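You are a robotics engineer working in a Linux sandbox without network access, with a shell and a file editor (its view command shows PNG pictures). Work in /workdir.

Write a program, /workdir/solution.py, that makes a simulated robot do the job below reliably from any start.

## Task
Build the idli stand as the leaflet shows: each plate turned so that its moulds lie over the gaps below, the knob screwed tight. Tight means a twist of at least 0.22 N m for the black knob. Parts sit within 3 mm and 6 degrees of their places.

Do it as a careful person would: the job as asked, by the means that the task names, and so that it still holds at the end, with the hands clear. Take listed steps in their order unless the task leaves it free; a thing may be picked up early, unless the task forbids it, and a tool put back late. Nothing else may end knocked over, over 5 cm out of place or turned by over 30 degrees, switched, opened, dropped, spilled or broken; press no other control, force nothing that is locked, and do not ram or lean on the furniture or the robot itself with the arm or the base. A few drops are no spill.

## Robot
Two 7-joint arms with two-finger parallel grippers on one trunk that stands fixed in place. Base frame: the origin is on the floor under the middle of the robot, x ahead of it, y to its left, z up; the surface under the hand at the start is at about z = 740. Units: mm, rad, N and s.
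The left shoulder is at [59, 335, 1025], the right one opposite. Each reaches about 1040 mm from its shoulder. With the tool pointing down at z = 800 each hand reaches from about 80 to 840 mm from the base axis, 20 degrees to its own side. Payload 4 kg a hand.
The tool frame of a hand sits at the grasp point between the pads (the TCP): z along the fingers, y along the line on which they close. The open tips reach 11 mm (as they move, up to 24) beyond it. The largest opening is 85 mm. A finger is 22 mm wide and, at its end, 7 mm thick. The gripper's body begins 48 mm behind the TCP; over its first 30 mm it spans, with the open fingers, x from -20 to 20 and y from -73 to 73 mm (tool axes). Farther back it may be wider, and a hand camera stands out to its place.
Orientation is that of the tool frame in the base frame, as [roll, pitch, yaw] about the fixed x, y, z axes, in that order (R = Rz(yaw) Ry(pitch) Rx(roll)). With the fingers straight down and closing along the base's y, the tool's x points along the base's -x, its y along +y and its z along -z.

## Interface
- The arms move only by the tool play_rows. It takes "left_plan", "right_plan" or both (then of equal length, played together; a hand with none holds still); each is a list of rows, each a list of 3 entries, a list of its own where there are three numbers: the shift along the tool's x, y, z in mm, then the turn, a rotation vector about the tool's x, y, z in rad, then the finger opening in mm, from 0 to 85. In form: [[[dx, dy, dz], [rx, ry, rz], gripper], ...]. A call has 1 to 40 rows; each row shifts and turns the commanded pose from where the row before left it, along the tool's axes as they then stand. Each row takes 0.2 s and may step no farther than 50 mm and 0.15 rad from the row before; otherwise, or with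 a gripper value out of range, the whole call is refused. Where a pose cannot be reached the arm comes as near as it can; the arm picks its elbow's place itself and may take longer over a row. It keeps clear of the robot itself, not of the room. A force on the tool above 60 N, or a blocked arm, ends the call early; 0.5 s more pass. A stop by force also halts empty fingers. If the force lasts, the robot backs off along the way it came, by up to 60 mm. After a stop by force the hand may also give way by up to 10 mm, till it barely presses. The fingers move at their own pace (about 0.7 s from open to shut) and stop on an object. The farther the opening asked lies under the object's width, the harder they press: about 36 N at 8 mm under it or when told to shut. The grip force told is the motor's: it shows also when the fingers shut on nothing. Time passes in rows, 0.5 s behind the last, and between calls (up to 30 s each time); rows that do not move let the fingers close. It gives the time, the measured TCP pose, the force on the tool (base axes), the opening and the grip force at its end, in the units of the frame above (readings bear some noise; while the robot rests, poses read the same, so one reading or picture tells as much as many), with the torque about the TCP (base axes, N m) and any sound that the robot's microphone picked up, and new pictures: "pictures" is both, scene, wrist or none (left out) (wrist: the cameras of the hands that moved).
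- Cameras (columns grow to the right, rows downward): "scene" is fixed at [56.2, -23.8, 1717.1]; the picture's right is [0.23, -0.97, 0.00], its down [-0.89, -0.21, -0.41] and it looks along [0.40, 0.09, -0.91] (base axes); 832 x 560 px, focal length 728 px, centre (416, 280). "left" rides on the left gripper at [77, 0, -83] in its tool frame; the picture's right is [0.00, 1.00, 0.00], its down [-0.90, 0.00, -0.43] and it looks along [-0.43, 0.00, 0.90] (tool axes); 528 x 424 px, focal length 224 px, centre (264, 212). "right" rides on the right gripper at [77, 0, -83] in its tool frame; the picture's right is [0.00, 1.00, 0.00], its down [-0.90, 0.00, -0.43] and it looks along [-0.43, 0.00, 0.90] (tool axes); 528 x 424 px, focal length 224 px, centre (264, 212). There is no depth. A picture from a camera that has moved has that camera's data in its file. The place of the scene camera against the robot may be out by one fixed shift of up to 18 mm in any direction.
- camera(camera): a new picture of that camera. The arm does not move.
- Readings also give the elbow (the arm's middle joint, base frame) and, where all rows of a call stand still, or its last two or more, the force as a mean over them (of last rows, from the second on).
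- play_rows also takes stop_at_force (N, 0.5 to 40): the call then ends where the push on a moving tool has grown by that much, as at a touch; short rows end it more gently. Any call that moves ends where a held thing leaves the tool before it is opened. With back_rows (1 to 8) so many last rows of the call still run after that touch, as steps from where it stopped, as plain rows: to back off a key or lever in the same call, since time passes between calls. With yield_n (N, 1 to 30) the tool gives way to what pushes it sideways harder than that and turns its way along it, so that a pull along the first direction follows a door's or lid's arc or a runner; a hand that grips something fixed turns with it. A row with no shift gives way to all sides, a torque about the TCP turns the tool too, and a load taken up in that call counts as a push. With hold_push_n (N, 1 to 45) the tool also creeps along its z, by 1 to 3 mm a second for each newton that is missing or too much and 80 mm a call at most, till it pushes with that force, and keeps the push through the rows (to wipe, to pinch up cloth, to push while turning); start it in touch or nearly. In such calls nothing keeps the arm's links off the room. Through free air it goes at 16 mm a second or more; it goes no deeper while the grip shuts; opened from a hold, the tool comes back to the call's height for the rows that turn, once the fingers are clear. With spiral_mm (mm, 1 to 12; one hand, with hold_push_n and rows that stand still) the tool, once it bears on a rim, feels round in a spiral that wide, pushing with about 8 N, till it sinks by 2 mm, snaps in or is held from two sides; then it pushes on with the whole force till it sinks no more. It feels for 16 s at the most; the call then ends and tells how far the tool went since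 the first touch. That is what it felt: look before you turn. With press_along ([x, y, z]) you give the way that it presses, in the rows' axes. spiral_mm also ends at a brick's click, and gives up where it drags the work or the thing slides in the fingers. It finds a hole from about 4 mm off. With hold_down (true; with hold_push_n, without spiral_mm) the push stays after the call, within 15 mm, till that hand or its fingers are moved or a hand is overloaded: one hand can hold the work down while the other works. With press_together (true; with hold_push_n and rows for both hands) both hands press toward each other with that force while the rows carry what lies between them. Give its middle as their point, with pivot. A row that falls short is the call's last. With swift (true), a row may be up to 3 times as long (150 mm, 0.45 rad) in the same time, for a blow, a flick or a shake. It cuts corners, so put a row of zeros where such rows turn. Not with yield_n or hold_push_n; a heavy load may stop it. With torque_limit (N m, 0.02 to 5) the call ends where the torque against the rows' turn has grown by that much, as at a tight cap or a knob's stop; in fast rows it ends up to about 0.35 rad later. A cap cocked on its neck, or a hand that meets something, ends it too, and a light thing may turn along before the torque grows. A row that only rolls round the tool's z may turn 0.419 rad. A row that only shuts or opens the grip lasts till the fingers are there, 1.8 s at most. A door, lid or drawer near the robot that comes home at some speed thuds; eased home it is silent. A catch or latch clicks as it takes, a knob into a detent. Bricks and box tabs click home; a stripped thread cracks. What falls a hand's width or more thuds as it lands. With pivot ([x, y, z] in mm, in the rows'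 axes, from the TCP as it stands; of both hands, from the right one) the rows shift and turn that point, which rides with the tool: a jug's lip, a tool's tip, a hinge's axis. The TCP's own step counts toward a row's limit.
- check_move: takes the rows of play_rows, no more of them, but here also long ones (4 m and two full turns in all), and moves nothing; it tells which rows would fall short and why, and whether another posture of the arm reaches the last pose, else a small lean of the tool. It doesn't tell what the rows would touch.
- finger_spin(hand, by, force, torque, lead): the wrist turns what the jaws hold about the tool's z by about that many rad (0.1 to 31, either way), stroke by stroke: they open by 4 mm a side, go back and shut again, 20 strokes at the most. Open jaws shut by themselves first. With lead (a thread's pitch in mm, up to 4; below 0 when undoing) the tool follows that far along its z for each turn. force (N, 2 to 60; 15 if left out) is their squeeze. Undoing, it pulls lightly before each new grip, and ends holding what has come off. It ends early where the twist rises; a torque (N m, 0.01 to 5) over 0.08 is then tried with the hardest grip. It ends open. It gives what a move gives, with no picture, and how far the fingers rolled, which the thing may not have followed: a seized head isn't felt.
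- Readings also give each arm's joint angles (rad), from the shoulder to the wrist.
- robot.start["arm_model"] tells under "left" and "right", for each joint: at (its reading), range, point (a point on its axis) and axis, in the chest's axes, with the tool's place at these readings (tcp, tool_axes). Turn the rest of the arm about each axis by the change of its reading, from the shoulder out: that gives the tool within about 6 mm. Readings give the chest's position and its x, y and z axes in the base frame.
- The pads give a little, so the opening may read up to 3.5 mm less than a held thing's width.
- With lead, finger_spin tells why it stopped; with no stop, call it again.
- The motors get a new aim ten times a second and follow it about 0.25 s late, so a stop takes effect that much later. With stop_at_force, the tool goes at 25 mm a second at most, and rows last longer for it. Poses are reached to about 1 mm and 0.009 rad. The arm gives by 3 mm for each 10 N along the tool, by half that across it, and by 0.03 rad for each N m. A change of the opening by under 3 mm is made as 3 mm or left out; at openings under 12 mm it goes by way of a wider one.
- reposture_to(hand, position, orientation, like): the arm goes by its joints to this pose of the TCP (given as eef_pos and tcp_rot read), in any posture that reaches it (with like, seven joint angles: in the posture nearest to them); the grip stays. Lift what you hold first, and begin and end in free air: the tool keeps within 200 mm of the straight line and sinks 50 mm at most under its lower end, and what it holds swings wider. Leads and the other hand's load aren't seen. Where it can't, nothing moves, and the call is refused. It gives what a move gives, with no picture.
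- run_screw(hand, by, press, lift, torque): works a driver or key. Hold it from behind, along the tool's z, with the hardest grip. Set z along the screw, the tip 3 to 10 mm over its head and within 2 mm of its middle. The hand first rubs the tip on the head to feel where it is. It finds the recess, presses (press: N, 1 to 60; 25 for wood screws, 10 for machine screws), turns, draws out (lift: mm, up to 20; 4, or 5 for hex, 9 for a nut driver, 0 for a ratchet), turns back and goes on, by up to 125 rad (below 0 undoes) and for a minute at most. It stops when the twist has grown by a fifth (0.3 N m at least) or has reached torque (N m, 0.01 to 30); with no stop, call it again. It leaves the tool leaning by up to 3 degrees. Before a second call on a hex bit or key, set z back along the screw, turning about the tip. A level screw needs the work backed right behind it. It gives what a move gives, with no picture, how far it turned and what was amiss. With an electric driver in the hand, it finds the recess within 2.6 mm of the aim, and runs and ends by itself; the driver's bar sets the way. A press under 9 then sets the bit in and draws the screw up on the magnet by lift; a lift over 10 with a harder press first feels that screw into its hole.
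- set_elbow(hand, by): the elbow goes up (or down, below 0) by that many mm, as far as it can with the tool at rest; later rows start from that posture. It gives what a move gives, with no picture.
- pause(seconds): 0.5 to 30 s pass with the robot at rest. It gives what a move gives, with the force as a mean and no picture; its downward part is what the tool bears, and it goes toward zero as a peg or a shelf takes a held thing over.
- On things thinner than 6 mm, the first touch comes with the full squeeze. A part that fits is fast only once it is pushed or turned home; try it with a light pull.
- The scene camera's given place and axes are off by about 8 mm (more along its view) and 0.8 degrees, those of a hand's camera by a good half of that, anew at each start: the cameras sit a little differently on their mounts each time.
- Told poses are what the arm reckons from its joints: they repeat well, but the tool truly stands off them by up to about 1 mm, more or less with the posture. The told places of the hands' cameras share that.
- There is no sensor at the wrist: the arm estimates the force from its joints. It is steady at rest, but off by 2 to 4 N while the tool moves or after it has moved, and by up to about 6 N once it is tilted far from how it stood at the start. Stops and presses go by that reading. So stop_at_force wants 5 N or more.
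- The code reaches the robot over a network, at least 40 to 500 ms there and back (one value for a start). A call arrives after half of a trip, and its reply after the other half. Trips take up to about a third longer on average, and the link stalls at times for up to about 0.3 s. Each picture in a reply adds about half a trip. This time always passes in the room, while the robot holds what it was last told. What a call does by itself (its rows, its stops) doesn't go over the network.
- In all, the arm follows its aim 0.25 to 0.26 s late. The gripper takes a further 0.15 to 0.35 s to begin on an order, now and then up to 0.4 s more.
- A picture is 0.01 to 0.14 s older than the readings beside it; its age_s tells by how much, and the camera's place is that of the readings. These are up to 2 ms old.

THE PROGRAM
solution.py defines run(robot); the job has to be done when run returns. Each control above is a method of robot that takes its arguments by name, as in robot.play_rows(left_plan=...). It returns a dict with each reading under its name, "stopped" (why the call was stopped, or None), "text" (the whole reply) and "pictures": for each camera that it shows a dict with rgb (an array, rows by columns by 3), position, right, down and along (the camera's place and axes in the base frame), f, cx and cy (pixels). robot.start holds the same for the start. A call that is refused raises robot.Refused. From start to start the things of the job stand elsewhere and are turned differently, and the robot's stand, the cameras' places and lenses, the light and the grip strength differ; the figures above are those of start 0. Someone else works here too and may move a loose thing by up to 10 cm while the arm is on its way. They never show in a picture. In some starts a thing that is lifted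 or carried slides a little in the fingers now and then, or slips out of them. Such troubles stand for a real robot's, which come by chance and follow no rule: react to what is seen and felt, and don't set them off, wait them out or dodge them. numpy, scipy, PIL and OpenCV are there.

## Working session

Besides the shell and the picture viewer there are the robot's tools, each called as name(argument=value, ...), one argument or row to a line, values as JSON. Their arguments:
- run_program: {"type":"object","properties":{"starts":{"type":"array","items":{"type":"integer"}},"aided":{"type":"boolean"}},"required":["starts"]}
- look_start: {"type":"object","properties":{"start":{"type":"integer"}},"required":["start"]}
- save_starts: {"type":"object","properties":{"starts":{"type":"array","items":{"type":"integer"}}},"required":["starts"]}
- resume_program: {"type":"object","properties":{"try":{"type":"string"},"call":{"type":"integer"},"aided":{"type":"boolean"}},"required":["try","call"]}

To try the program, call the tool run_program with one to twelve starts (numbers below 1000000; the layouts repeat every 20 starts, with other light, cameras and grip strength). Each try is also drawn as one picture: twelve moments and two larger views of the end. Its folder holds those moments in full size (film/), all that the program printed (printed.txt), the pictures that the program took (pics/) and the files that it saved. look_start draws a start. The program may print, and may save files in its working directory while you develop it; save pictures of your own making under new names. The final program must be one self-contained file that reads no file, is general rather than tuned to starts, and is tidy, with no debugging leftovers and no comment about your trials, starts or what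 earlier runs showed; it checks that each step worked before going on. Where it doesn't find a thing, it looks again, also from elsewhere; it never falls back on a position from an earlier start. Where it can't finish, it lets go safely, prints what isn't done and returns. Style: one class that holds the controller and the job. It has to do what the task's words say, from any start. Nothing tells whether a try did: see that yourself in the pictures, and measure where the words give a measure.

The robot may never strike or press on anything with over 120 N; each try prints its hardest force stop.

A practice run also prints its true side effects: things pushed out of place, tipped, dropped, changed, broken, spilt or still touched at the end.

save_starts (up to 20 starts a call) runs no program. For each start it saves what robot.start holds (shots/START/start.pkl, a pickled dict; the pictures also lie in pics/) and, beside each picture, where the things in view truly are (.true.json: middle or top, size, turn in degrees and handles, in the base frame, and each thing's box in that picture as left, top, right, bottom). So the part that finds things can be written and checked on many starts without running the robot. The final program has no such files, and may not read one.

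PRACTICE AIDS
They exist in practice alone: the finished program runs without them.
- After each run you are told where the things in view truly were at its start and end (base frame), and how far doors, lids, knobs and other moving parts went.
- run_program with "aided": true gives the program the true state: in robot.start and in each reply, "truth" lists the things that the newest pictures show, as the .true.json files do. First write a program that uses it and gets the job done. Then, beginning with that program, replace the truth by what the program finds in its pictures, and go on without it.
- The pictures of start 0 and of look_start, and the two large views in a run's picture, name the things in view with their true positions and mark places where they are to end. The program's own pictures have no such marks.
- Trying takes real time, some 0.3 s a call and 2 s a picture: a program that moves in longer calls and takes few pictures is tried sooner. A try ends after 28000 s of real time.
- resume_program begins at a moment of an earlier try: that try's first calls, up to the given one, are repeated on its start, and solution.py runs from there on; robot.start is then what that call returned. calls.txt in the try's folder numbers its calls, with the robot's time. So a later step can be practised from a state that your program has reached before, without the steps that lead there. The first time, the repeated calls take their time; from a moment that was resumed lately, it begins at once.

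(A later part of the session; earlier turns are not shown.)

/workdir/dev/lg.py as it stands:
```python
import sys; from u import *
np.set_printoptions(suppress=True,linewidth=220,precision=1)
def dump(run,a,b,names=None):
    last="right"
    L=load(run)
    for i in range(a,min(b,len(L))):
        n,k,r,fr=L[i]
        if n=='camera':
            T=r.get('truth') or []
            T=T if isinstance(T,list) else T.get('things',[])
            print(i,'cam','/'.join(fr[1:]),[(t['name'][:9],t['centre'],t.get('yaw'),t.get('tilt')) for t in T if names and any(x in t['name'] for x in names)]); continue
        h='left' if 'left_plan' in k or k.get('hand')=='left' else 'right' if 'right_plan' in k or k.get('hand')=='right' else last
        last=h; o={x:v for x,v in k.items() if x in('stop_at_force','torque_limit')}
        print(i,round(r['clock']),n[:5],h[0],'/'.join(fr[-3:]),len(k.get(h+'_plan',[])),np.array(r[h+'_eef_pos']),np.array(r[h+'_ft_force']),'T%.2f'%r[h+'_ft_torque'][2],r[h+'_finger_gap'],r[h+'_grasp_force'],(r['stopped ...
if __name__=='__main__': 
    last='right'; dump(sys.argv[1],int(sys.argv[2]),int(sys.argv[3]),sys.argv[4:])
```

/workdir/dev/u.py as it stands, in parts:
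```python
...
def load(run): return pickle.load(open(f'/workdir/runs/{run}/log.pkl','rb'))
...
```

```bash
cd /workdir/dev && cat u.py | head -40; cat ../runs/015_start7/printed.txt | tail -30 | cut -c1-400; python lg.py 015_start7 474 530 knob
```

```text
import pickle,numpy as np,cv2
from PIL import Image,ImageDraw
def load(run): return pickle.load(open(f'/workdir/runs/{run}/log.pkl','rb'))
def sheet(ims,out,cols=3,scale=1.0,gamma=1.0,labels=None):
    o=[]
    for k,i in enumerate(ims):
        if gamma!=1: i=(255*(i/255.)**gamma).astype(np.uint8)
        i=Image.fromarray(np.ascontiguousarray(i)); i=i.resize((int(i.width*scale),int(i.height*scale)),Image.BICUBIC).convert('RGB')
        if labels: ImageDraw.Draw(i).text((3,3),str(labels[k]),fill=(255,255,0))
        o.append(i)
    w=max(i.width for i in o);h=max(i.height for i in o); rows=(len(o)+cols-1)//cols
    im=Image.new('RGB',(w*cols,h*rows))
    for k,i in enumerate(o): im.paste(i,((k%cols)*w,(k//cols)*h))
    im.save(out)
def ray(P,u,v):
    d=P['along']+P['right']*(u-P['cx'])/P['f']+P['down']*(v-P['cy'])/P['f']; return d
def hit(P,u,v,ax,val):
    d=ray(P,u,v); return P['position']+d*(val-P['position'][ax])/d[ax]
def proj(P,X):
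    X=np.asarray(X,float)-P['position']; z=X@P['along']
    return np.stack([P['cx']+P['f']*(X@P['right'])/z,P['cy']+P['f']*(X@P['down'])/z],-1)
from scipy.spatial.transform import Rotation as Rot
from scipy import ndimage as ni
from scipy.optimize import least_squares
def cal(P,e):
    A=np.c_[P['right'],P['down'],P['along']]; B=A@Rot.from_rotvec(e[3:6]).as_matrix()
    Q=dict(P); Q['position']=P['position']+A@e[:3]; Q['right'],Q['down'],Q['along']=B.T
    return Q
def circ(c,r,n=72,a=None):
    if a is None: a=np.arange(n)*2*np.pi/n
    return np.c_[c[0]+r*np.cos(a),c[1]+r*np.sin(a),np.full(len(a),c[2])]
def overlay(P,curves,center,w,s,gamma=0.6):
    x,y=np.round(proj(P,center)).astype(int)
    im=cv2.copyMakeBorder(P['rgb'],300,300,300,300,0)[y-w+300:y+w+300,x-w+300:x+w+300]
    im=(255*(im/255.)**gamma).astype(np.uint8)
    im=cv2.resize(im,None,fx=s,fy=s,interpolation=cv2.INTER_CUBIC)
    for C in curves:
        for p in (proj(P,C)-[x-w,y-w])*s-.5:
            cv2.circle(im,tuple(int(round(v)) for v in p),1,(255,255,0),-1)
    return im
837 The idli stand is built and its knob is tight.
474 715 play_ r screw_knob/turn_knob/move 27 [475.8  39.  933.4] [-1.6  1.1  3.5] T-0.16 34.0 21.2 
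475 716 play_ r release_knob/shift_by/move 2 [475.8  39.1 933.4] [-0.3 -1.4 -0.8] T-0.15 34.0 21.8 
476 717 play_ r screw_knob/release_knob/grip 1 [476.1  39.3 933.7] [ 0.5 -0.8 -0.8] T-0.21 50.0 0.1 
477 723 play_ r screw_knob/take_knob/move 26 [477.9  35.5 933.4] [ 0.6 -1.3  0.3] T-0.29 50.0 0.1 
478 724 pause r screw_knob/take_knob/look 0 [477.5  35.9 933.4] [ 0.5 -1.1  0.3] T-0.25 50.0 0.0 
479 cam screw_knob/take_knob/look [('black kno', [476.0, 39.0, 911.0], 88.0, 0)]
480 725 play_ r bring/shift_by/move 1 [477.1  39.5 932.3] [ 1.  -1.   0.2] T-0.21 50.0 0.1 
481 726 play_ r bring/shift_by/move 1 [479.1  39.7 932.6] [ 0.5 -0.8  0. ] T-0.28 50.0 0.0 
482 727 play_ r bring/shift_by/move 1 [477.8  39.6 932.6] [ 0.7 -0.8 -0.1] T-0.19 50.0 0.1 
483 729 play_ r screw_knob/take_knob/grip 1 [477.9  39.2 932.9] [ 0.9 -0.9 -0.2] T-0.19 34.0 21.8 
484 730 play_ r take_knob/shift_by/move 5 [479.1  39.5 926.5] [-2.4 -5.5 19.3] T0.03 33.5 21.9 
485 731 play_ r take_knob/shift_by/move 1 [479.   39.4 926.3] [-0.2 -3.2 18.5] T0.02 33.5 21.5 
486 732 play_ r screw_knob/turn_knob/move 1 [479.   39.2 926.1] [-0.3 -3.1 16.7] T0.20 33.5 21.8 
487 733 play_ r screw_knob/turn_knob/move 1 [478.8  38.8 926.1] [-0.9 -2.7 16.7] T-0.01 33.5 21.5 
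488 734 play_ r screw_knob/turn_knob/move 1 [478.7  38.6 926.1] [-0.5 -3.3 17.5] T-0.19 33.5 21.7 
489 735 play_ r screw_knob/turn_knob/move 1 [478.6  38.3 926. ] [-0.7 -2.8 17. ] T-0.03 33.5 21.4 
490 736 play_ r screw_knob/turn_knob/move 1 [478.7  38.2 925.9] [-1.4 -4.8 17.3] T-0.15 33.5 21.6 
491 736 play_ r screw_knob/turn_knob/move 1 [478.6  38.1 925.7] [-0.9 -5.  17.9] T-0.03 33.5 22.2 
492 737 play_ r screw_knob/turn_knob/move 1 [478.5  37.9 925.6] [-2.9 -4.4 18. ] T-0.12 33.5 21.9 
493 738 play_ r screw_knob/turn_knob/move 1 [478.4  37.8 925.5] [-2.2 -4.1 16. ] T-0.22 33.5 21.3 
494 739 play_ r screw_knob/turn_knob/move 1 [478.2  37.5 925.4] [-2.3 -4.2 16.5] T-0.03 33.5 22.0 
495 740 play_ r screw_knob/turn_knob/move 1 [478.   37.5 925.3] [-1.8 -4.2 15.3] T0.27 33.5 21.5 
496 740 play_ r screw_knob/turn_knob/move 1 [477.7  37.4 925.1] [-1.4 -3.7 16.1] T0.09 33.5 21.6 
497 741 play_ r screw_knob/turn_knob/move 1 [477.4  37.3 924.9] [-3.3 -4.1 16.9] T-0.10 33.5 22.0 
498 742 play_ r screw_knob/turn_knob/move 1 [477.2  37.4 924.7] [-2.8 -4.  16.7] T-0.01 33.5 22.2 
499 743 play_ r screw_knob/turn_knob/move 1 [477.   37.5 924.5] [-3.  -4.4 16.9] T-0.13 33.5 22.1 
500 744 play_ r screw_knob/turn_knob/move 1 [476.9  37.7 924.2] [-3.3 -3.8 14.8] T-0.10 33.5 21.6 
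501 745 play_ r screw_knob/turn_knob/move 1 [476.8  37.8 924. ] [-2.7 -4.2 14.2] T-0.18 33.5 21.6 
502 746 play_ r screw_knob/turn_knob/move 1 [476.6  37.9 923.8] [-3.1 -3.4 14.9] T-0.16 33.5 21.8 
503 746 play_ r screw_knob/turn_knob/move 1 [476.6  38.1 923.7] [-3.6 -3.1 14.8] T0.04 33.5 21.5 
504 747 play_ r screw_knob/turn_knob/move 1 [476.4  38.4 923.6] [-2.5 -3.5 14.2] T-0.19 33.5 21.3 
505 748 play_ r screw_knob/turn_knob/move 1 [476.4  38.5 923.5] [-4.3 -2.8 15.3] T0.18 33.5 22.0 
506 749 play_ r screw_knob/turn_knob/move 1 [476.2  38.7 923.4] [-4.8 -3.1 14.6] T0.05 33.5 21.5 
507 750 play_ r screw_knob/turn_knob/move 1 [476.2  38.9 923.2] [-4.9 -3.7 14.8] T0.07 33.5 21.8 
508 750 play_ r screw_knob/turn_knob/move 1 [476.4  38.9 923.3] [-4.2 -3.  13. ] T0.00 33.5 21.8 
509 751 play_ r screw_knob/turn_knob/move 1 [476.4  39.1 923.2] [-4.7 -2.8 12.8] T-0.23 33.5 21.8 
510 752 play_ r screw_knob/turn_knob/move 1 [476.3  39.3 923.1] [-4.2 -1.5 13.4] T-0.18 33.5 21.7 
511 753 play_ r screw_knob/turn_knob/move 1 [476.5  39.7 923.2] [-4.  -1.3 13.1] T-0.22 33.5 21.9 
512 754 play_ r screw_knob/turn_knob/move 1 [476.5  39.9 923.2] [-5.1 -1.2 13.9] T0.03 33.5 21.4 
513 754 play_ r screw_knob/turn_knob/move 1 [476.6  40.1 923.1] [-4.7 -1.7 13.9] T-0.14 33.5 22.1 
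514 756 play_ r release_knob/shift_by/move 3 [476.7  40.1 923.2] [-2.4  0.2  0.5] T-0.12 33.5 21.7 
515 757 play_ r screw_knob/release_knob/grip 1 [477.4  39.4 923.6] [ 0.6 -0.9  0. ] T-0.11 50.0 0.0 
516 763 play_ r screw_knob/take_knob/move 26 [479.3  38.2 930.6] [ 1.1 -0.5 -0.1] T-0.15 50.0 0.1 
517 764 pause r screw_knob/take_knob/look 0 [479.1  38.3 931. ] [ 1.1 -0.6  0. ] T-0.14 50.0 0.0 
518 cam screw_knob/take_knob/look [('black kno', [478.0, 40.0, 910.0], -92.0, 0)]
519 765 play_ r bring/shift_by/move 1 [479.7  40.3 932.1] [ 0.5 -0.9 -0.4] T-0.07 50.0 0.0 
520 766 play_ r screw_knob/take_knob/grip 1 [479.8  40.1 932.8] [ 0.6 -1.4  0. ] T-0.08 34.0 22.0 
521 768 play_ r take_knob/shift_by/move 5 [480.8  39.9 926.4] [-2.  -4.8 20.3] T-0.01 33.5 22.2 
522 769 play_ r take_knob/shift_by/move 1 [480.8  39.9 926. ] [ 0.2 -2.8 18.1] T0.04 33.5 21.7 
523 770 play_ r screw_knob/turn_knob/move 1 [480.8  39.6 925.9] [-1.  -4.9 17.9] T-0.19 33.5 21.9 
524 771 play_ r screw_knob/turn_knob/move 1 [480.9  39.6 925.6] [-0.7 -4.2 16.6] T-0.06 33.5 21.7 
525 771 play_ r screw_knob/turn_knob/move 1 [480.8  39.3 925.4] [-0.6 -4.7 17.7] T-0.06 33.5 22.0 
526 772 play_ r screw_knob/turn_knob/move 1 [480.7  39.1 925.2] [-0.9 -4.5 17.8] T-0.18 33.5 21.7 
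527 773 play_ r screw_knob/turn_knob/move 1 [480.6  38.9 925.1] [-0.5 -4.9 17.8] T0.06 33.5 21.8 
528 774 play_ r screw_knob/turn_knob/move 1 [480.5  38.7 925. ] [-2.2 -6.2 17.2] T-0.09 33.5 21.9 
529 775 play_ r screw_knob/turn_knob/move 1 [480.3  38.6 924.8] [-2.2 -6.1 17.1] T-0.12 33.5 21.6 
```

```bash
cd /workdir/dev && python lg.py 015_start7 590 680 knob foot; python lg.py 015_start1 582 600 knob
```

```text
590 840 play_ r screw_knob/take_knob/move 26 [481.1  41.6 931.3] [ 0.  -0.3 -0.7] T-0.05 50.0 0.0 
591 841 pause r screw_knob/take_knob/look 0 [481.1  41.6 931.3] [ 0.1 -0.4 -0.7] T-0.07 50.0 0.0 
592 cam screw_knob/take_knob/look [('idli stan', [480.0, 43.0, 823.0], 47.0, 0), ('black kno', [480.0, 43.0, 909.0], -93.0, 0)]
593 842 play_ r bring/shift_by/move 1 [480.8  42.5 931.3] [ 0.1 -0.1 -0.6] T-0.03 50.0 0.1 
594 843 play_ r bring/shift_by/move 1 [481.7  43.4 931.4] [ 0.3 -0.1 -0.9] T-0.15 50.0 0.0 
595 844 play_ r screw_knob/take_knob/grip 1 [482.2  43.3 931.4] [ 0.4 -0.6 -0.6] T-0.15 33.5 21.9 
596 846 play_ r take_knob/shift_by/move 5 [483.6  43.4 924.9] [-1.8 -4.7 18.5] T0.02 33.5 21.9 
597 847 play_ r take_knob/shift_by/move 1 [483.6  43.4 924.8] [-0.3 -2.8 17.7] T-0.03 33.5 22.0 
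598 848 play_ r screw_knob/turn_knob/move 1 [483.6  43.1 924.7] [-0.3 -2.9 18.6] T0.03 33.5 21.8 
599 848 play_ r screw_knob/turn_knob/move 1 [483.5  42.7 924.5] [-0.2 -3.5 17. ] T0.05 33.5 21.6 
600 849 play_ r screw_knob/turn_knob/move 1 [483.4  42.4 924.3] [-0.1 -3.8 17.6] T0.06 33.5 21.3 
601 850 play_ r screw_knob/turn_knob/move 1 [483.2  42.2 924. ] [ 0.  -4.2 17.8] T-0.03 33.5 21.8 
602 851 play_ r screw_knob/turn_knob/move 1 [483.1  42.  923.8] [-1.3 -4.1 17.9] T0.07 33.5 21.8 
603 852 play_ r screw_knob/turn_knob/move 1 [482.9  41.9 923.3] [-1.4 -5.5 17.4] T0.07 33.5 21.6 
604 852 play_ r screw_knob/turn_knob/move 1 [482.6  41.8 923. ] [-2.2 -5.8 16.5] T0.15 33.5 22.1 
605 853 play_ r screw_knob/turn_knob/move 1 [482.5  41.5 921.8] [-2.2 -5.  14.4] T0.17 33.5 21.5 
606 854 play_ r screw_knob/turn_knob/move 1 [482.   42.6 920.9] [-2.9 -4.7 14.2] T0.18 33.5 21.8 
607 855 play_ r screw_knob/turn_knob/move 1 [482.2  43.8 920.5] [-2.5 -2.7 12.7] T0.12 33.5 22.2 
608 856 play_ r screw_knob/turn_knob/move 1 [481.9  43.7 920.2] [-2.  -3.2 10.8] T-0.10 33.2 21.7 
609 857 play_ r screw_knob/turn_knob/move 1 [481.8  43.8 920. ] [-1.  -2.2 11.7] T0.20 33.2 21.3 
610 858 play_ r screw_knob/turn_knob/move 1 [483.   44.  919.5] [ 0.8 -0.6  9.8] T0.16 33.2 22.1 
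611 858 play_ r screw_knob/turn_knob/move 1 [482.7  43.9 919.2] [-0.3 -0.5  9.5] T0.09 33.2 22.0 
612 859 play_ r screw_knob/turn_knob/move 1 [482.5  43.8 918.8] [1.  0.7 7.8] T0.23 33.5 22.1 
613 860 play_ r screw_knob/turn_knob/move 1 [482.   43.8 918.4] [-0.2  0.6  8.3] T0.21 33.5 21.6 
614 861 play_ r screw_knob/turn_knob/move 1 [482.2  44.1 917.8] [-0.8 -1.   7.8] T0.20 33.5 21.3 
615 862 play_ r screw_knob/turn_knob/move 1 [482.1  43.6 917.5] [ 0.  -0.3  7.3] T0.22 33.2 22.3 
616 862 play_ r screw_knob/turn_knob/move 1 [482.7  44.  917.4] [0.4 0.  7.1] T0.08 33.2 22.2 
617 863 play_ r screw_knob/turn_knob/move 1 [482.6  43.6 917.3] [ 0.2 -0.7  7.3] T0.10 33.2 22.5 
618 864 play_ r screw_knob/turn_knob/move 1 [482.7  44.1 916.9] [ 0.6 -0.9  7.2] T0.06 33.2 21.7 
619 865 play_ r screw_knob/turn_knob/move 1 [483.   43.6 916.8] [ 1.8 -1.1  7.3] T0.10 33.2 22.2 
620 866 play_ r screw_knob/turn_knob/move 1 [482.9  44.  916.8] [0.8 0.8 7.5] T0.22 33.2 22.2 
621 866 play_ r screw_knob/turn_knob/move 1 [483.   44.  916.7] [1.4 0.1 6. ] T0.22 33.2 21.7 
622 867 play_ r screw_knob/turn_knob/move 1 [483.   43.7 916.6] [ 0.6 -0.3  6.6] T0.08 33.2 22.0 
623 868 play_ r screw_knob/turn_knob/move 1 [483.4  43.4 916.6] [1.4 0.8 7.1] T0.16 33.2 21.8 
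624 869 play_ r screw_knob/turn_knob/move 1 [482.6  43.9 916.4] [-0.1 -0.3  5.6] T0.01 33.2 22.0 
625 870 play_ r screw_knob/turn_knob/move 1 [482.8  43.1 916.5] [ 0.7 -0.7  5.9] T0.22 33.2 22.1 
626 871 play_ r release_knob/shift_by/move 2 [482.8  43.1 916.5] [ 0.1 -1.2  1. ] T0.15 33.2 21.6 
627 872 play_ r screw_knob/release_knob/grip 1 [484.   43.5 916.5] [-0.3 -0.1  0. ] T0.06 50.0 0.0 
628 878 play_ r screw_knob/take_knob/move 26 [483.8  43.4 928.8] [ 0.2 -0.8  0. ] T-0.12 49.7 0.1 
629 879 pause r screw_knob/take_knob/look 0 [484.   43.4 929.2] [ 0.3 -0.9 -0.1] T-0.14 50.0 0.0 
630 cam screw_knob/take_knob/look [('idli stan', [486.0, 43.0, 823.0], -24.0, 0), ('black kno', [486.0, 43.0, 909.0], 121.0, 0)]
631 880 play_ r bring/shift_by/move 1 [486.7  42.6 930.9] [ 0.3 -0.1 -0.3] T-0.12 50.0 0.0 
632 881 play_ r bring/shift_by/move 1 [486.4  43.6 930.8] [ 0.1 -0.1 -0.5] T-0.10 50.0 0.2 
633 882 play_ r bring/shift_by/move 1 [487.7  43.9 930.8] [ 0.2 -0.1 -0.3] T-0.14 49.7 0.0 
634 883 play_ r screw_knob/take_knob/grip 1 [487.6  43.6 930.9] [ 0.3 -0.3 -0.2] T-0.13 33.5 21.8 
635 885 play_ r take_knob/shift_by/move 5 [488.7  43.5 924.2] [-2.7 -4.5 19.8] T-0.09 33.5 21.5 
636 886 play_ r take_knob/shift_by/move 1 [488.6  43.4 924.1] [ 0.1 -2.  18.7] T-0.08 33.5 22.0 
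637 886 play_ r screw_knob/turn_knob/move 1 [488.5  43.3 921.8] [ 0.7 -3.1 15.9] T-0.09 33.5 22.1 
638 887 play_ r screw_knob/turn_knob/move 1 [488.5  43.  920.2] [ 0.7 -1.4 13.1] T0.19 33.2 22.2 
639 888 play_ r screw_knob/turn_knob/move 1 [488.5  42.9 918.9] [ 1.7 -2.2 12.3] T0.00 33.5 21.6 
640 889 play_ r screw_knob/turn_knob/move 1 [488.   43.1 917.8] [ 0.7 -1.2 10.6] T0.14 33.5 21.6 
641 890 play_ r screw_knob/turn_knob/move 1 [487.8  42.8 916.8] [ 0.4 -0.6  9.5] T0.20 33.2 21.1 
642 890 play_ r screw_knob/turn_knob/move 1 [487.5  44.2 916.7] [1.  0.7 7. ] T0.01 33.2 22.3 
643 891 play_ r screw_knob/turn_knob/move 1 [486.9  43.4 916.4] [ 0.9 -0.3  7. ] T0.15 33.2 22.0 
644 892 play_ r screw_knob/turn_knob/move 1 [487.4  43.5 916.5] [ 1.8 -0.7  6.8] T0.16 33.2 21.4 
645 893 play_ r screw_knob/turn_knob/move 1 [487.   43.8 916.4] [ 0.2 -1.   6.9] T0.26 33.2 21.8 
646 894 play_ r screw_knob/turn_knob/move 1 [487.6  43.9 916.3] [0.4 0.2 6.7] T0.05 33.2 21.9 
647 895 play_ r screw_knob/turn_knob/move 1 [487.7  43.7 916.3] [1.4 1.4 6.9] T0.18 33.2 21.4 
648 895 play_ r screw_knob/turn_knob/move 1 [487.4  44.  916.2] [1.5 1.8 7.5] T0.26 33.2 22.0 
649 896 play_ r screw_knob/turn_knob/move 1 [487.3  43.4 916.1] [-0.1 -0.1  8. ] T-0.06 33.2 21.6 
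650 897 play_ r screw_knob/turn_knob/move 1 [487.7  43.2 915.8] [1.7 0.2 6.7] T-0.11 33.2 21.6 
651 898 play_ r screw_knob/turn_knob/move 1 [487.2  42.9 915.7] [ 1.2 -0.5  6.7] T0.08 33.2 22.0 
652 899 play_ r screw_knob/turn_knob/move 1 [487.1  43.6 915.7] [0.2 0.  5.7] T0.07 33.2 22.0 
653 900 play_ r screw_knob/turn_knob/move 1 [487.1  43.5 915.7] [ 1.8 -0.3  5.4] T0.09 33.2 21.7 
654 900 play_ r screw_knob/turn_knob/move 1 [487.5  43.2 915.6] [ 1.6 -0.1  5.8] T-0.07 33.5 21.3 
655 901 play_ r screw_knob/turn_knob/move 1 [486.9  43.5 915.5] [0.4 0.2 5.1] T-0.19 33.5 21.8 
656 902 play_ r screw_knob/turn_knob/move 1 [487.4  43.4 915.5] [2.3 0.  6.5] T0.14 33.5 22.1 
657 903 play_ r screw_knob/turn_knob/move 1 [487.   43.3 915.4] [-0.2 -1.6  6.7] T0.04 33.5 22.0 
658 904 play_ r screw_knob/turn_knob/move 1 [487.5  43.2 915.3] [ 1.3 -0.9  6.8] T0.11 33.5 22.0 
659 905 play_ r screw_knob/turn_knob/move 1 [486.6  43.4 915.3] [0.1 0.4 6.6] T0.10 33.5 22.3 
660 906 play_ r screw_knob/turn_knob/move 1 [487.2  43.4 915.2] [1.2 0.  6.2] T0.21 33.5 21.5 
661 906 play_ r screw_knob/turn_knob/move 1 [487.   42.9 914.9] [ 0.4 -0.6  5.2] T0.13 33.5 21.9 
662 907 play_ r screw_knob/turn_knob/move 1 [487.3  43.7 915.1] [2.  0.1 5.4] T0.09 33.5 21.6 
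663 908 play_ r screw_knob/turn_knob/move 1 [487.2  43.2 915.1] [ 1.6 -0.2  5.3] T-0.15 33.5 21.8 
664 909 play_ r screw_knob/turn_knob/move 1 [487.3  42.7 915. ] [ 1.5 -0.7  4.3] T0.18 33.5 21.5 
665 910 play_ r release_knob/shift_by/move 1 [487.3  42.7 915. ] [ 1.1 -0.3  0.5] T0.07 33.5 21.7 
666 911 play_ r screw_knob/release_knob/grip 1 [487.3  42.7 914.9] [ 0.8 -0.2 -0.1] T-0.10 50.0 0.2 
667 917 play_ r screw_knob/take_knob/move 26 [486.8  42.8 929.8] [ 0.8 -0.4 -0.3] T-0.01 50.0 0.1 
668 918 pause r screw_knob/take_knob/look 0 [487.   42.8 929.9] [ 0.7 -0.4 -0.3] T-0.02 50.0 0.1 
669 cam screw_knob/take_knob/look [('idli stan', [488.0, 43.0, 823.0], -157.0, 0), ('black kno', [488.0, 43.0, 909.0], -18.0, 0)]
670 919 play_ r bring/shift_by/move 1 [489.2  43.1 930.2] [ 0.1 -0.6 -0.6] T0.00 50.0 0.0 
671 920 play_ r bring/shift_by/move 1 [488.9  43.8 930. ] [ 0.1 -0.6 -0.5] T-0.08 50.0 0.0 
672 922 play_ r screw_knob/take_knob/grip 1 [489.1  43.2 930.3] [-0.4 -2.9  0.5] T-0.01 34.0 21.2 
673 923 play_ r take_knob/shift_by/move 5 [490.1  43.2 924. ] [-2.9 -6.8 19.9] T-0.21 33.5 22.0 
674 924 play_ r take_knob/shift_by/move 1 [490.   43.3 923.6] [-1.  -4.6 19.2] T-0.17 33.5 22.5 
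675 925 play_ r screw_knob/turn_knob/move 1 [490.2  43.3 921.3] [ 0.2 -3.6 15.1] T0.18 33.5 21.7 
676 926 play_ r screw_knob/turn_knob/move 1 [490.5  43.  919.9] [ 0.3 -3.3 13. ] T0.25 33.2 21.9 
677 927 play_ r screw_knob/turn_knob/move 1 [489.6  45.1 919.3] [ 0.2 -1.1 10.6] T0.08 33.5 20.7 
678 927 play_ r screw_knob/turn_knob/move 1 [489.2  44.8 918.1] [ 1.6 -0.7  8. ] T0.00 33.5 21.7 
679 928 play_ r screw_knob/turn_knob/move 1 [489.3  44.7 917.3] [ 0.6 -1.1  8.1] T0.14 33.2 21.9 
582 1037 play_ l screw_knob/turn_knob/move 27 [443.2   3.1 932.6] [-1.4  3.3  3.5] T0.09 33.9 31.7 
583 1038 play_ l release_knob/shift_by/move 1 [443.2   3.1 932.6] [ 0.   0.9 -0.3] T0.09 33.9 31.3 
584 1040 play_ l screw_knob/release_knob/grip 1 [443.2   3.1 932.7] [ 0.3  0.6 -0.3] T0.06 49.9 0.1 
585 1046 play_ l screw_knob/take_knob/move 26 [443.2   2.7 933.6] [0.4 1.7 0. ] T0.05 49.9 0.0 
586 1047 pause l screw_knob/take_knob/look 0 [443.5   3.  932.6] [ 1.   1.1 -0.1] T0.08 49.9 0.1 
587 cam screw_knob/take_knob/look [('black kno', [444.0, 2.0, 911.0], 96.0, 0)]
588 1049 play_ l bring/shift_by/move 1 [444.5   1.7 933.1] [ 0.7  2.3 -0.4] T0.06 49.9 0.1 
589 1051 play_ l screw_knob/take_knob/grip 1 [444.3   1.7 933.2] [ 0.3  2.5 -0.5] T0.08 33.9 31.6 
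590 1053 play_ l take_knob/shift_by/move 5 [444.8   1.1 930.3] [-4.4  6.  27.9] T0.11 33.6 31.9 
591 1054 play_ l take_knob/shift_by/move 1 [444.8   1.1 930.3] [-3.3  4.  26.6] T0.13 33.6 31.5 
592 1055 play_ l take_knob/shift_by/move 1 [444.7   1.2 930.2] [-1.2  2.9 26.1] T0.09 33.6 32.1 
593 1056 play_ l screw_knob/turn_knob/move 1 [444.6   1.  930.2] [ 0.   0.4 25.8] T0.18 33.6 31.8 
594 1058 play_ l screw_knob/turn_knob/move 1 [444.4   0.9 930.1] [ 0.9  2.  27.4] T0.16 33.6 31.6 
595 1059 play_ l screw_knob/turn_knob/move 1 [444.2   1.  930. ] [ 1.8  0.3 26.3] T0.13 33.6 31.1 
596 1060 play_ l screw_knob/turn_knob/move 1 [444.1   0.9 930. ] [ 0.2  1.8 25.8] T0.27 33.6 31.7 
597 1061 play_ l screw_knob/turn_knob/move 1 [443.9   0.9 929.8] [-0.4  1.7 26.1] T0.09 33.6 31.7 
598 1062 play_ l screw_knob/turn_knob/move 1 [443.7   0.8 929.8] [-0.2  1.4 26. ] T0.18 33.6 31.3 
599 1063 play_ l screw_knob/turn_knob/move 1 [443.6   0.7 929.6] [-0.3  2.6 27.7] T0.14 33.6 32.0 
```

```bash
cd /workdir && ls runs | tail -22; for d in runs/014*; do ls $d; tail -70 $d/solution.py; done; cat runs/014*/printed.txt | cut -c1-200 | tail -40
```

```text
012_start12
012_start13
012_start14
012_start15
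012_start16
012_start17
012_start6
012_start7
012_start8
012_start9
013_start0
013_start2
013_start4
013_start5
013_start6
014_start8
015_start1
015_start11
015_start13
015_start18
015_start19
015_start7
calls.txt
film
film.png
printed.txt
solution.py
import numpy as np
def run(robot):
    def rep(tag,r):
        T={t['name']:t for t in r.get('truth') or []}
        k=T.get('black knob',{}); f=T.get('idli stand foot',{})
        print(tag,np.round(r['left_eef_pos'],1),round(r['left_tcp_rot'][2],3),r['left_ft_force'],r['left_ft_torque'][2],k.get('yaw'),f.get('yaw'),f.get('centre'),r.get('heard',''),(r['stopped'] or '')[:30])
    rep('s',robot.start)
    r=robot.play_rows(left_plan=[[[0,0,4],[0,0,0],0]]*5); rep('p',r)
    for i in range(14):
        r=robot.play_rows(left_plan=[[[0,0,0],[0,0,0.05],0]]*2); rep(i,r)
    r=robot.play_rows(left_plan=[[[0,0,4],[0,0,0],0]]*2); rep('p',r)
    for i in range(8):
        r=robot.play_rows(left_plan=[[[0,0,0],[0,0,0.05],0]]*2); rep(i,r)
s [599.5  19.8 931.3] -0.231 [-1.4, 3.7, 0.7] -0.03 169.0 77.0 [599.0, 20.0, 824.0]  
p [599.4  19.7 931.2] -0.23 [-7.9, 7.3, 27.1] -0.05 169.0 77.0 [599.0, 20.0, 823.0]  
0 [600.4  19.5 931.3] -0.325 [-8.3, 5.7, 26.5] 0.08 164.0 76.0 [600.0, 20.0, 823.0]  
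1 [600.6  19.5 931.2] -0.417 [-7.8, 6.5, 28.1] 0.07 159.0 75.0 [601.0, 20.0, 823.0]  
2 [600.9  19.6 931.2] -0.516 [-6.4, 5.7, 28.0] 0.16 153.0 75.0 [601.0, 20.0, 823.0]  
3 [601.   19.5 931.1] -0.616 [-5.3, 5.1, 28.3] 0.21 148.0 75.0 [601.0, 20.0, 823.0]  
4 [601.3  19.5 931.1] -0.717 [-5.2, 6.0, 27.4] 0.23 142.0 75.0 [602.0, 20.0, 823.0]  
5 [602.   19.4 931.1] -0.815 [-3.9, 3.7, 26.6] 0.24 137.0 74.0 [602.0, 20.0, 823.0]  
6 [602.   19.4 931. ] -0.913 [-2.4, 3.5, 26.6] 0.31 131.0 74.0 [602.0, 20.0, 823.0]  
7 [602.   19.4 930.9] -1.011 [-2.9, 3.9, 26.2] 0.44 126.0 74.0 [602.0, 20.0, 823.0]  
8 [602.4  19.3 930.9] -1.112 [-2.8, 2.4, 24.2] 0.47 120.0 74.0 [602.0, 20.0, 823.0]  
9 [603.1  17.8 930.6] -1.206 [-1.5, 0.3, 22.8] 0.48 115.0 70.0 [603.0, 18.0, 823.0]  
10 [603.1  17.8 930.6] -1.311 [-1.0, -0.1, 23.7] 0.55 109.0 70.0 [603.0, 18.0, 823.0]  
11 [603.1  17.7 930.5] -1.407 [0.0, 0.6, 24.1] 0.55 104.0 69.0 [603.0, 17.0, 823.0]  
12 [603.1  17.2 930.6] -1.506 [0.5, 1.0, 24.2] 0.46 98.0 64.0 [603.0, 17.0, 823.0]  
13 [602.6  16.8 930.5] -1.607 [0.3, -0.6, 24.9] 0.51 93.0 59.0 [603.0, 16.0, 823.0]  
p [602.7  16.8 930.5] -1.614 [-3.3, 1.2, 36.1] 0.29 92.0 59.0 [603.0, 16.0, 823.0]  
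0 [602.8  16.7 929.5] -1.705 [-3.2, 1.2, 33.6] 0.66 91.0 59.0 [603.0, 16.0, 823.0]  
1 [602.5  16.5 929. ] -1.806 [-3.0, -0.1, 32.6] 0.63 88.0 59.0 [603.0, 16.0, 823.0]  
2 [602.9  16.2 928.7] -1.902 [-1.5, -1.1, 31.9] 0.57 84.0 57.0 [603.0, 16.0, 823.0]  
3 [603.3  16.2 927.5] -2.007 [-0.3, -0.2, 31.4] 0.57 83.0 57.0 [603.0, 16.0, 823.0]  
4 [602.8  16.1 926.3] -2.1 [1.5, -0.7, 29.1] 0.66 82.0 57.0 [603.0, 16.0, 823.0]  
5 [602.9  16.1 925.8] -2.199 [0.2, -0.6, 30.6] 0.75 80.0 55.0 [603.0, 16.0, 823.0]  
6 [602.8  16.2 925.4] -2.302 [-0.6, -0.9, 30.3] 0.61 75.0 51.0 [603.0, 16.0, 823.0]  
7 [603.1  16.6 925.3] -2.403 [-0.6, -1.3, 27.9] 0.56 70.0 46.0 [603.0, 17.0, 823.0]  
```

```bash
cd /workdir/dev && cat > k1.py <<'E'
import sys; from u import *
for run in sys.argv[1:]:
    L=load(run); print(run, 'grip', max(max(r['left_grasp_force'],r['right_grasp_force']) for n,k,r,f in L if 'left_grasp_force' in r))
    T0=None
    for i,(n,k,r,fr) in enumerate(L):
        if n=='camera' and 'screw_knob' in fr:
            T=r.get('truth') or []
            kn=[t for t in T if 'black kno' in t['name']]; st=[t for t in T if 'idli stand' in t['name'] and 'leaflet' not in t['name']]
            pl=sorted([t for t in T if 'plate' in t['name']],key=lambda t:t['centre'][2])
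            print(i,[(t['centre'][2],t['yaw']) for t in kn],[(t['centre'][:2],t['yaw']) for t in st],[(t['centre'][2],t['yaw'],t['tilt']) for t in pl])
E
python k1.py 015_start7 015_start19
```

```text
015_start7 grip 22.6
392 [(915.0, -93.0)] [([457.0, 14.0], 86.0)] [(774.0, 12.0, 0), (808.0, -33.0, 0), (842.0, 102.0, 0), (877.0, 147.0, 0)]
395 [(915.0, -93.0)] [([457.0, 14.0], 86.0)] [(774.0, 12.0, 0), (808.0, -33.0, 0), (842.0, 102.0, 0), (877.0, 147.0, 0)]
405 [(915.0, 87.0)] [([459.0, 18.0], 79.0)] [(774.0, 5.0, 0), (808.0, -40.0, 0), (842.0, 94.0, 0), (877.0, 139.0, 0)]
414 [(914.0, -92.0)] [([462.0, 21.0], 74.0)] [(774.0, 0.0, 0), (808.0, -45.0, 0), (842.0, 89.0, 0), (877.0, 134.0, 0)]
423 [(914.0, 88.0)] [([463.0, 24.0], 72.0)] [(774.0, -3.0, 0), (808.0, -48.0, 0), (842.0, 87.0, 0), (877.0, 132.0, 0)]
432 [(913.0, -92.0)] [([466.0, 26.0], 67.0)] [(774.0, -7.0, 0), (808.0, -53.0, 0), (842.0, 82.0, 0), (877.0, 127.0, 0)]
441 [(913.0, 88.0)] [([469.0, 29.0], 61.0)] [(774.0, -14.0, 0), (808.0, -59.0, 0), (842.0, 76.0, 0), (877.0, 121.0, 0)]
450 [(912.0, -92.0)] [([473.0, 32.0], 54.0)] [(774.0, -20.0, 0), (808.0, -65.0, 0), (842.0, 70.0, 0), (877.0, 115.0, 0)]
459 [(912.0, 88.0)] [([475.0, 35.0], 52.0)] [(774.0, -23.0, 0), (808.0, -68.0, 0), (842.0, 67.0, 0), (877.0, 112.0, 0)]
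470 [(911.0, -92.0)] [([475.0, 36.0], 50.0)] [(774.0, -24.0, 0), (808.0, -69.0, 0), (842.0, 66.0, 0), (877.0, 111.0, 0)]
479 [(911.0, 88.0)] [([476.0, 39.0], 48.0)] [(774.0, -27.0, 0), (808.0, -72.0, 0), (842.0, 63.0, 0), (877.0, 108.0, 0)]
518 [(910.0, -92.0)] [([478.0, 40.0], 48.0)] [(774.0, -27.0, 0), (808.0, -72.0, 0), (842.0, 63.0, 0), (877.0, 108.0, 0)]
555 [(910.0, 87.0)] [([478.0, 41.0], 48.0)] [(774.0, -27.0, 0), (808.0, -72.0, 0), (842.0, 63.0, 0), (877.0, 108.0, 0)]
592 [(909.0, -93.0)] [([480.0, 43.0], 47.0)] [(774.0, -29.0, 0), (808.0, -74.0, 0), (842.0, 59.0, 0), (876.0, 104.0, 0)]
630 [(909.0, 121.0)] [([486.0, 43.0], -24.0)] [(774.0, -101.0, 0), (808.0, -147.0, 0), (842.0, -14.0, 0), (876.0, 29.0, 0)]
669 [(909.0, -18.0)] [([488.0, 43.0], -157.0)] [(774.0, 126.0, 0), (808.0, 79.0, 0), (842.0, -148.0, 0), (876.0, -105.0, 0)]
707 [(909.0, -154.0)] [([489.0, 44.0], 71.0)] [(774.0, -6.0, 0), (808.0, -53.0, 0), (842.0, 80.0, 0), (876.0, 123.0, 0)]
744 [(909.0, 74.0)] [([491.0, 44.0], -56.0)] [(774.0, -134.0, 0), (808.0, 179.0, 0), (842.0, -49.0, 0), (876.0, -6.0, 0)]
781 [(909.0, -56.0)] [([489.0, 43.0], 177.0)] [(774.0, 100.0, 0), (808.0, 52.0, 0), (842.0, -175.0, 0), (876.0, -133.0, 0)]
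820 [(909.0, 166.0)] [([491.0, 44.0], 44.0)] [(774.0, -34.0, 0), (808.0, -82.0, 0), (842.0, 50.0, 0), (876.0, 93.0, 0)]
837 [(909.0, 157.0)] [([490.0, 46.0], 36.0)] [(774.0, -42.0, 0), (808.0, -90.0, 0), (842.0, 42.0, 0), (876.0, 85.0, 0)]
015_start19 grip 42.4
569 [(915.0, 74.0)] [([454.0, 0.0], 90.0)] [(774.0, 179.0, 0), (808.0, -136.0, 0), (842.0, 89.0, 0), (877.0, 134.0, 0)]
572 [(915.0, 74.0)] [([454.0, 0.0], 90.0)] [(774.0, 179.0, 0), (808.0, -136.0, 0), (842.0, 89.0, 0), (877.0, 134.0, 0)]
580 [(915.0, -106.0)] [([454.0, 0.0], 90.0)] [(774.0, 179.0, 0), (808.0, -136.0, 0), (842.0, 89.0, 0), (877.0, 134.0, 0)]
588 [(914.0, 75.0)] [([454.0, 0.0], 90.0)] [(774.0, 179.0, 0), (808.0, -136.0, 0), (842.0, 89.0, 0), (877.0, 134.0, 0)]
596 [(914.0, -105.0)] [([454.0, 0.0], 90.0)] [(774.0, 179.0, 0), (808.0, -136.0, 0), (842.0, 89.0, 0), (877.0, 134.0, 0)]
604 [(913.0, 75.0)] [([454.0, 0.0], 90.0)] [(774.0, 179.0, 0), (808.0, -136.0, 0), (842.0, 89.0, 0), (877.0, 134.0, 0)]
613 [(913.0, -105.0)] [([454.0, 1.0], 90.0)] [(774.0, 179.0, 0), (808.0, -136.0, 0), (842.0, 89.0, 0), (877.0, 134.0, 0)]
621 [(912.0, 75.0)] [([454.0, 1.0], 90.0)] [(774.0, 179.0, 0), (808.0, -136.0, 0), (842.0, 89.0, 0), (877.0, 134.0, 0)]
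629 [(912.0, -105.0)] [([454.0, 2.0], 88.0)] [(774.0, 177.0, 0), (808.0, -138.0, 0), (842.0, 88.0, 0), (877.0, 132.0, 0)]
639 [(911.0, 75.0)] [([454.0, 2.0], 88.0)] [(774.0, 177.0, 0), (808.0, -138.0, 0), (842.0, 88.0, 0), (877.0, 132.0, 0)]
648 [(911.0, -105.0)] [([454.0, 2.0], 88.0)] [(774.0, 177.0, 0), (808.0, -138.0, 0), (842.0, 87.0, 0), (877.0, 132.0, 0)]
684 [(910.0, 76.0)] [([454.0, 3.0], 88.0)] [(774.0, 177.0, 0), (808.0, -138.0, 0), (842.0, 87.0, 0), (877.0, 132.0, 0)]
722 [(910.0, -105.0)] [([454.0, 3.0], 88.0)] [(774.0, 177.0, 0), (808.0, -137.0, 0), (842.0, 88.0, 0), (877.0, 132.0, 0)]
762 [(909.0, 76.0)] [([454.0, 3.0], 88.0)] [(774.0, 175.0, 0), (808.0, -141.0, 0), (842.0, 83.0, 0), (876.0, 126.0, 0)]
786 [(909.0, -12.0)] [([454.0, 4.0], 87.0)] [(774.0, 174.0, 0), (808.0, -143.0, 0), (842.0, 81.0, 0), (876.0, 124.0, 0)]
```

```bash
cd /workdir && sed -n 586,593p runs/015_start7/calls.txt | cut -c1-150; cat > solution.py <<'E'
import numpy as np
def run(robot):
    H='right'
    def rep(tag,r):
        T=r.get('truth') or []
        k=([t for t in T if 'black kno' in t['name']]+[{}])[0]; f=([t for t in T if 'stand foot' in t['name']]+[{}])[0]
        pl=[t['yaw'] for t in sorted([t for t in T if 'plate' in t['name']],key=lambda t:t['centre'][2])]
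        print(tag,np.round(r[H+'_eef_pos'],1).tolist(),round(r[H+'_tcp_rot'][2],2),r[H+'_ft_force'],r[H+'_ft_torque'][2],r[H+'_finger_gap'],k.get('yaw'),f.get('yaw'),f.get('centre'),pl,(r['stopped'] or '')[:30])
        return r
    def go(tag,rows,**k): return rep(tag,robot.play_rows(**{H+'_plan':rows},**k))
    r=rep('s',robot.start)
    g=14
    r=go('up',[[[0,0,-9],[0,0,0],50]]*4)
    r=go('back',[[[0,0,0],[0,0,-0.14],g]]*21,pictures='both')
    from scipy.spatial.transform import Rotation as R
    k=[t for t in r['truth'] if 'black kno' in t['name']][0]; print(k)
    for _ in range(2):
        d=np.r_[np.array(k['centre'][:2])+[1.5,0.5]-r[H+'_eef_pos'][:2],0]
        r=go('c',[[(R.from_euler('xyz',r[H+'_tcp_rot']).as_matrix().T@d).tolist(),[0,0,0],g]])
    r=go('dn',[[[0,0,1],[0,0,0],g]]*25,stop_at_force=6,pictures='wrist')
    for i in range(3): r=go('push',[[[0,0,4],[0,0,0],g]]*2)
    for i in range(22): r=go(i,[[[0,0,0],[0,0,0.11],g]])
    r=go('push',[[[0,0,4],[0,0,0],g]]*2,pictures='wrist')
    for i in range(6): r=go(i,[[[0,0,0],[0,0,0.11],g]])
    r=go('off',[[[0,0,-5],[0,0,0],g]]*9)
    for i in range(3): rep('idle',robot.pause(seconds=0.5))
E
```

```text
586 829.6 s play_rows
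587 830.4 s play_rows
588 832.3 s play_rows
589 834.3 s play_rows
590 840.1 s play_rows
591 841.3 s pause
592 841.4 s camera
593 842.4 s play_rows
```

resume_program(
  try="015_start7",
  call=589,
  aided=true,
)

```text
start 7: the program ran to its end; ended at 879 s after 41 calls; force stops 0; side effects: none; picture: runs/016_start7/film.png
truly, at the start (base frame, mm): idli stand foot middle [455.0, 15.0, 823.0], turned 86.0 degrees; spacer sleeve middle [586.0, 70.0, 751.0], turned 68.0 degrees; idli plate middle [359.0, 259.0, 752.0], turned 97.0 degrees; spacer sleeve middle [353.0, -3.0, 751.0], turned -156.0 degrees; idli plate middle [353.0, -219.0, 752.0], turned 161.0 degrees; spacer sleeve middle [223.0, -81.0, 751.0], turned 95.0 degrees; idli plate middle [555.0, 205.0, 752.0], turned 2.0 degrees; spacer sleeve middle [325.0, 107.0, 751.0], turned -30.0 degrees; idli plate middle [530.0, -205.0, 752.0], turned 128.0 degrees; red washer middle [610.0, -46.0, 742.0], turned 103.0 degrees; black knob middle [292.0, -24.0, 755.0], turned -58.0 degrees; chilli chutney middle [480.0, -431.0, 757.0], turned -65.0 degrees; samosa middle [400.0, -430.0, 757.0], turned 21.0 degrees; steel tray middle [395.0, -470.0, 745.0], turned 90.0 degrees; samosa middle [316.0, -430.0, 757.0], turned 7.0 degrees; mint chutney middle [480.0, -509.0, 757.0], turned -90.0 degrees
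truly, at the end (base frame, mm): idli stand foot middle [480.0, 44.0, 823.0], turned 47.0 degrees; spacer sleeve middle [480.0, 43.0, 831.0], turned 49.0 degrees; idli plate middle [480.0, 43.0, 774.0], turned -30.0 degrees; spacer sleeve middle [480.0, 44.0, 763.0], turned -169.0 degrees; idli plate middle [480.0, 43.0, 876.0], turned 100.0 degrees; idli plate middle [480.0, 43.0, 808.0], turned -76.0 degrees; spacer sleeve middle [479.0, 44.0, 797.0], turned -73.0 degrees; idli plate middle [480.0, 44.0, 842.0], turned 57.0 degrees; red washer middle [480.0, 43.0, 891.0], turned 90.0 degrees; black knob middle [480.0, 44.0, 909.0], turned -142.0 degrees; fennel cup middle [290.0, 490.0, 761.0], turned 170.0 degrees; turmeric cup middle [298.0, 582.0, 761.0], turned 130.0 degrees; spice tin lid middle [465.0, 490.0, 756.0], turned 90.0 degrees; leaflet middle [778.0, -69.0, 873.0], turned -96.0 degrees; spice tin middle [465.0, 720.0, 766.0], turned 90.0 degrees
83.2, 44.0, 949.3] 1.51 [0.0, -1.1, 2.2] -0.02 14.0 -142.0 47.0 [480.0, 44.0, 823.0] [-30.0, -76.0, 57.0, 100.0] 
13 [483.6, 44.1, 949.4] 1.41 [0.8, -1.1, 1.9] 0.02 14.0 -142.0 47.0 [480.0, 44.0, 823.0] [-30.0, -76.0, 57.0, 100.0] 
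14 [483.8, 43.6, 949.4] 1.3 [0.8, -1.7, 3.1] -0.08 13.5 -142.0 47.0 [480.0, 44.0, 823.0] [-30.0, -76.0, 57.0, 100.0] 
15 [484.0, 43.4, 949.4] 1.19 [0.1, -1.7, 2.5] -0.14 13.5 -142.0 47.0 [480.0, 44.0, 823.0] [-30.0, -76.0, 57.0, 100.0] 
16 [484.2, 43.3, 949.3] 1.08 [0.4, -1.6, 2.7] -0.12 13.5 -142.0 47.0 [480.0, 44.0, 823.0] [-30.0, -76.0, 57.0, 100.0] 
17 [483.8, 44.2, 949.2] 0.97 [0.1, -1.2, 2.9] -0.17 14.0 -142.0 47.0 [480.0, 44.0, 823.0] [-30.0, -76.0, 57.0, 100.0] 
18 [483.8, 44.0, 949.2] 0.85 [1.2, -0.8, 3.0] 0.0 13.5 -142.0 47.0 [480.0, 44.0, 823.0] [-30.0, -76.0, 57.0, 100.0] 
19 [483.7, 43.7, 949.2] 0.75 [0.7, -0.5, 3.0] 0.04 13.5 -142.0 47.0 [480.0, 44.0, 823.0] [-30.0, -76.0, 57.0, 100.0] 
20 [483.8, 43.8, 949.2] 0.64 [0.9, 0.0, 2.8] 0.01 14.0 -142.0 47.0 [480.0, 44.0, 823.0] [-30.0, -76.0, 57.0, 100.0] 
21 [483.7, 43.8, 949.2] 0.53 [0.8, -0.8, 2.5] -0.14 14.0 -142.0 47.0 [480.0, 44.0, 823.0] [-30.0, -76.0, 57.0, 100.0] 
push [483.7, 43.8, 949.1] 0.53 [-1.4, -2.9, 14.3] -0.12 14.0 -142.0 47.0 [480.0, 44.0, 823.0] [-30.0, -76.0, 57.0, 100.0] 
0 [484.3, 44.0, 949.3] 0.42 [-0.7, -3.3, 13.9] -0.2 14.3 -142.0 47.0 [480.0, 44.0, 823.0] [-30.0, -76.0, 57.0, 100.0] 
1 [485.7, 43.9, 949.5] 0.31 [0.6, -2.9, 14.0] -0.08 14.3 -142.0 47.0 [480.0, 44.0, 823.0] [-30.0, -76.0, 57.0, 100.0] 
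2 [486.8, 43.4, 949.3] 0.2 [2.2, -3.1, 13.3] 0.02 14.3 -142.0 47.0 [480.0, 44.0, 823.0] [-30.0, -76.0, 57.0, 100.0] 
3 [487.6, 42.8, 949.3] 0.09 [3.6, -2.0, 13.1] 0.18 14.3 -142.0 47.0 [480.0, 44.0, 823.0] [-30.0, -76.0, 57.0, 100.0] 
4 [488.2, 42.3, 949.6] -0.02 [4.4, -3.7, 12.8] 0.1 14.9 -142.0 47.0 [480.0, 44.0, 823.0] [-30.0, -76.0, 57.0, 100.0] 
5 [488.3, 41.6, 949.4] -0.13 [5.5, -3.1, 13.3] 0.07 14.3 -142.0 47.0 [480.0, 44.0, 824.0] [-30.0, -76.0, 57.0, 100.0] 
off [483.4, 43.4, 986.0] -0.13 [0.3, -1.2, -0.4] 0.0 14.0 -142.0 47.0 [480.0, 44.0, 823.0] [-30.0, -76.0, 57.0, 100.0] 
idle [483.2, 43.5, 985.3] -0.13 [0.3, -1.2, -0.4] -0.01 14.0 -142.0 47.0 [480.0, 44.0, 823.0] [-30.0, -76.0, 57.0, 100.0] 
idle [483.2, 43.5, 985.4] -0.13 [0.3, -1.2, -0.4] -0.03 14.0 -142.0 47.0 [480.0, 44.0, 823.0] [-30.0, -76.0, 57.0, 100.0] 
idle [483.2, 43.5, 985.4] -0.13 [0.4, -1.2, -0.4] -0.02 14.0 -142.0 47.0 [480.0, 44.0, 823.0] [-30.0, -76.0, 57.0, 100.0]
```

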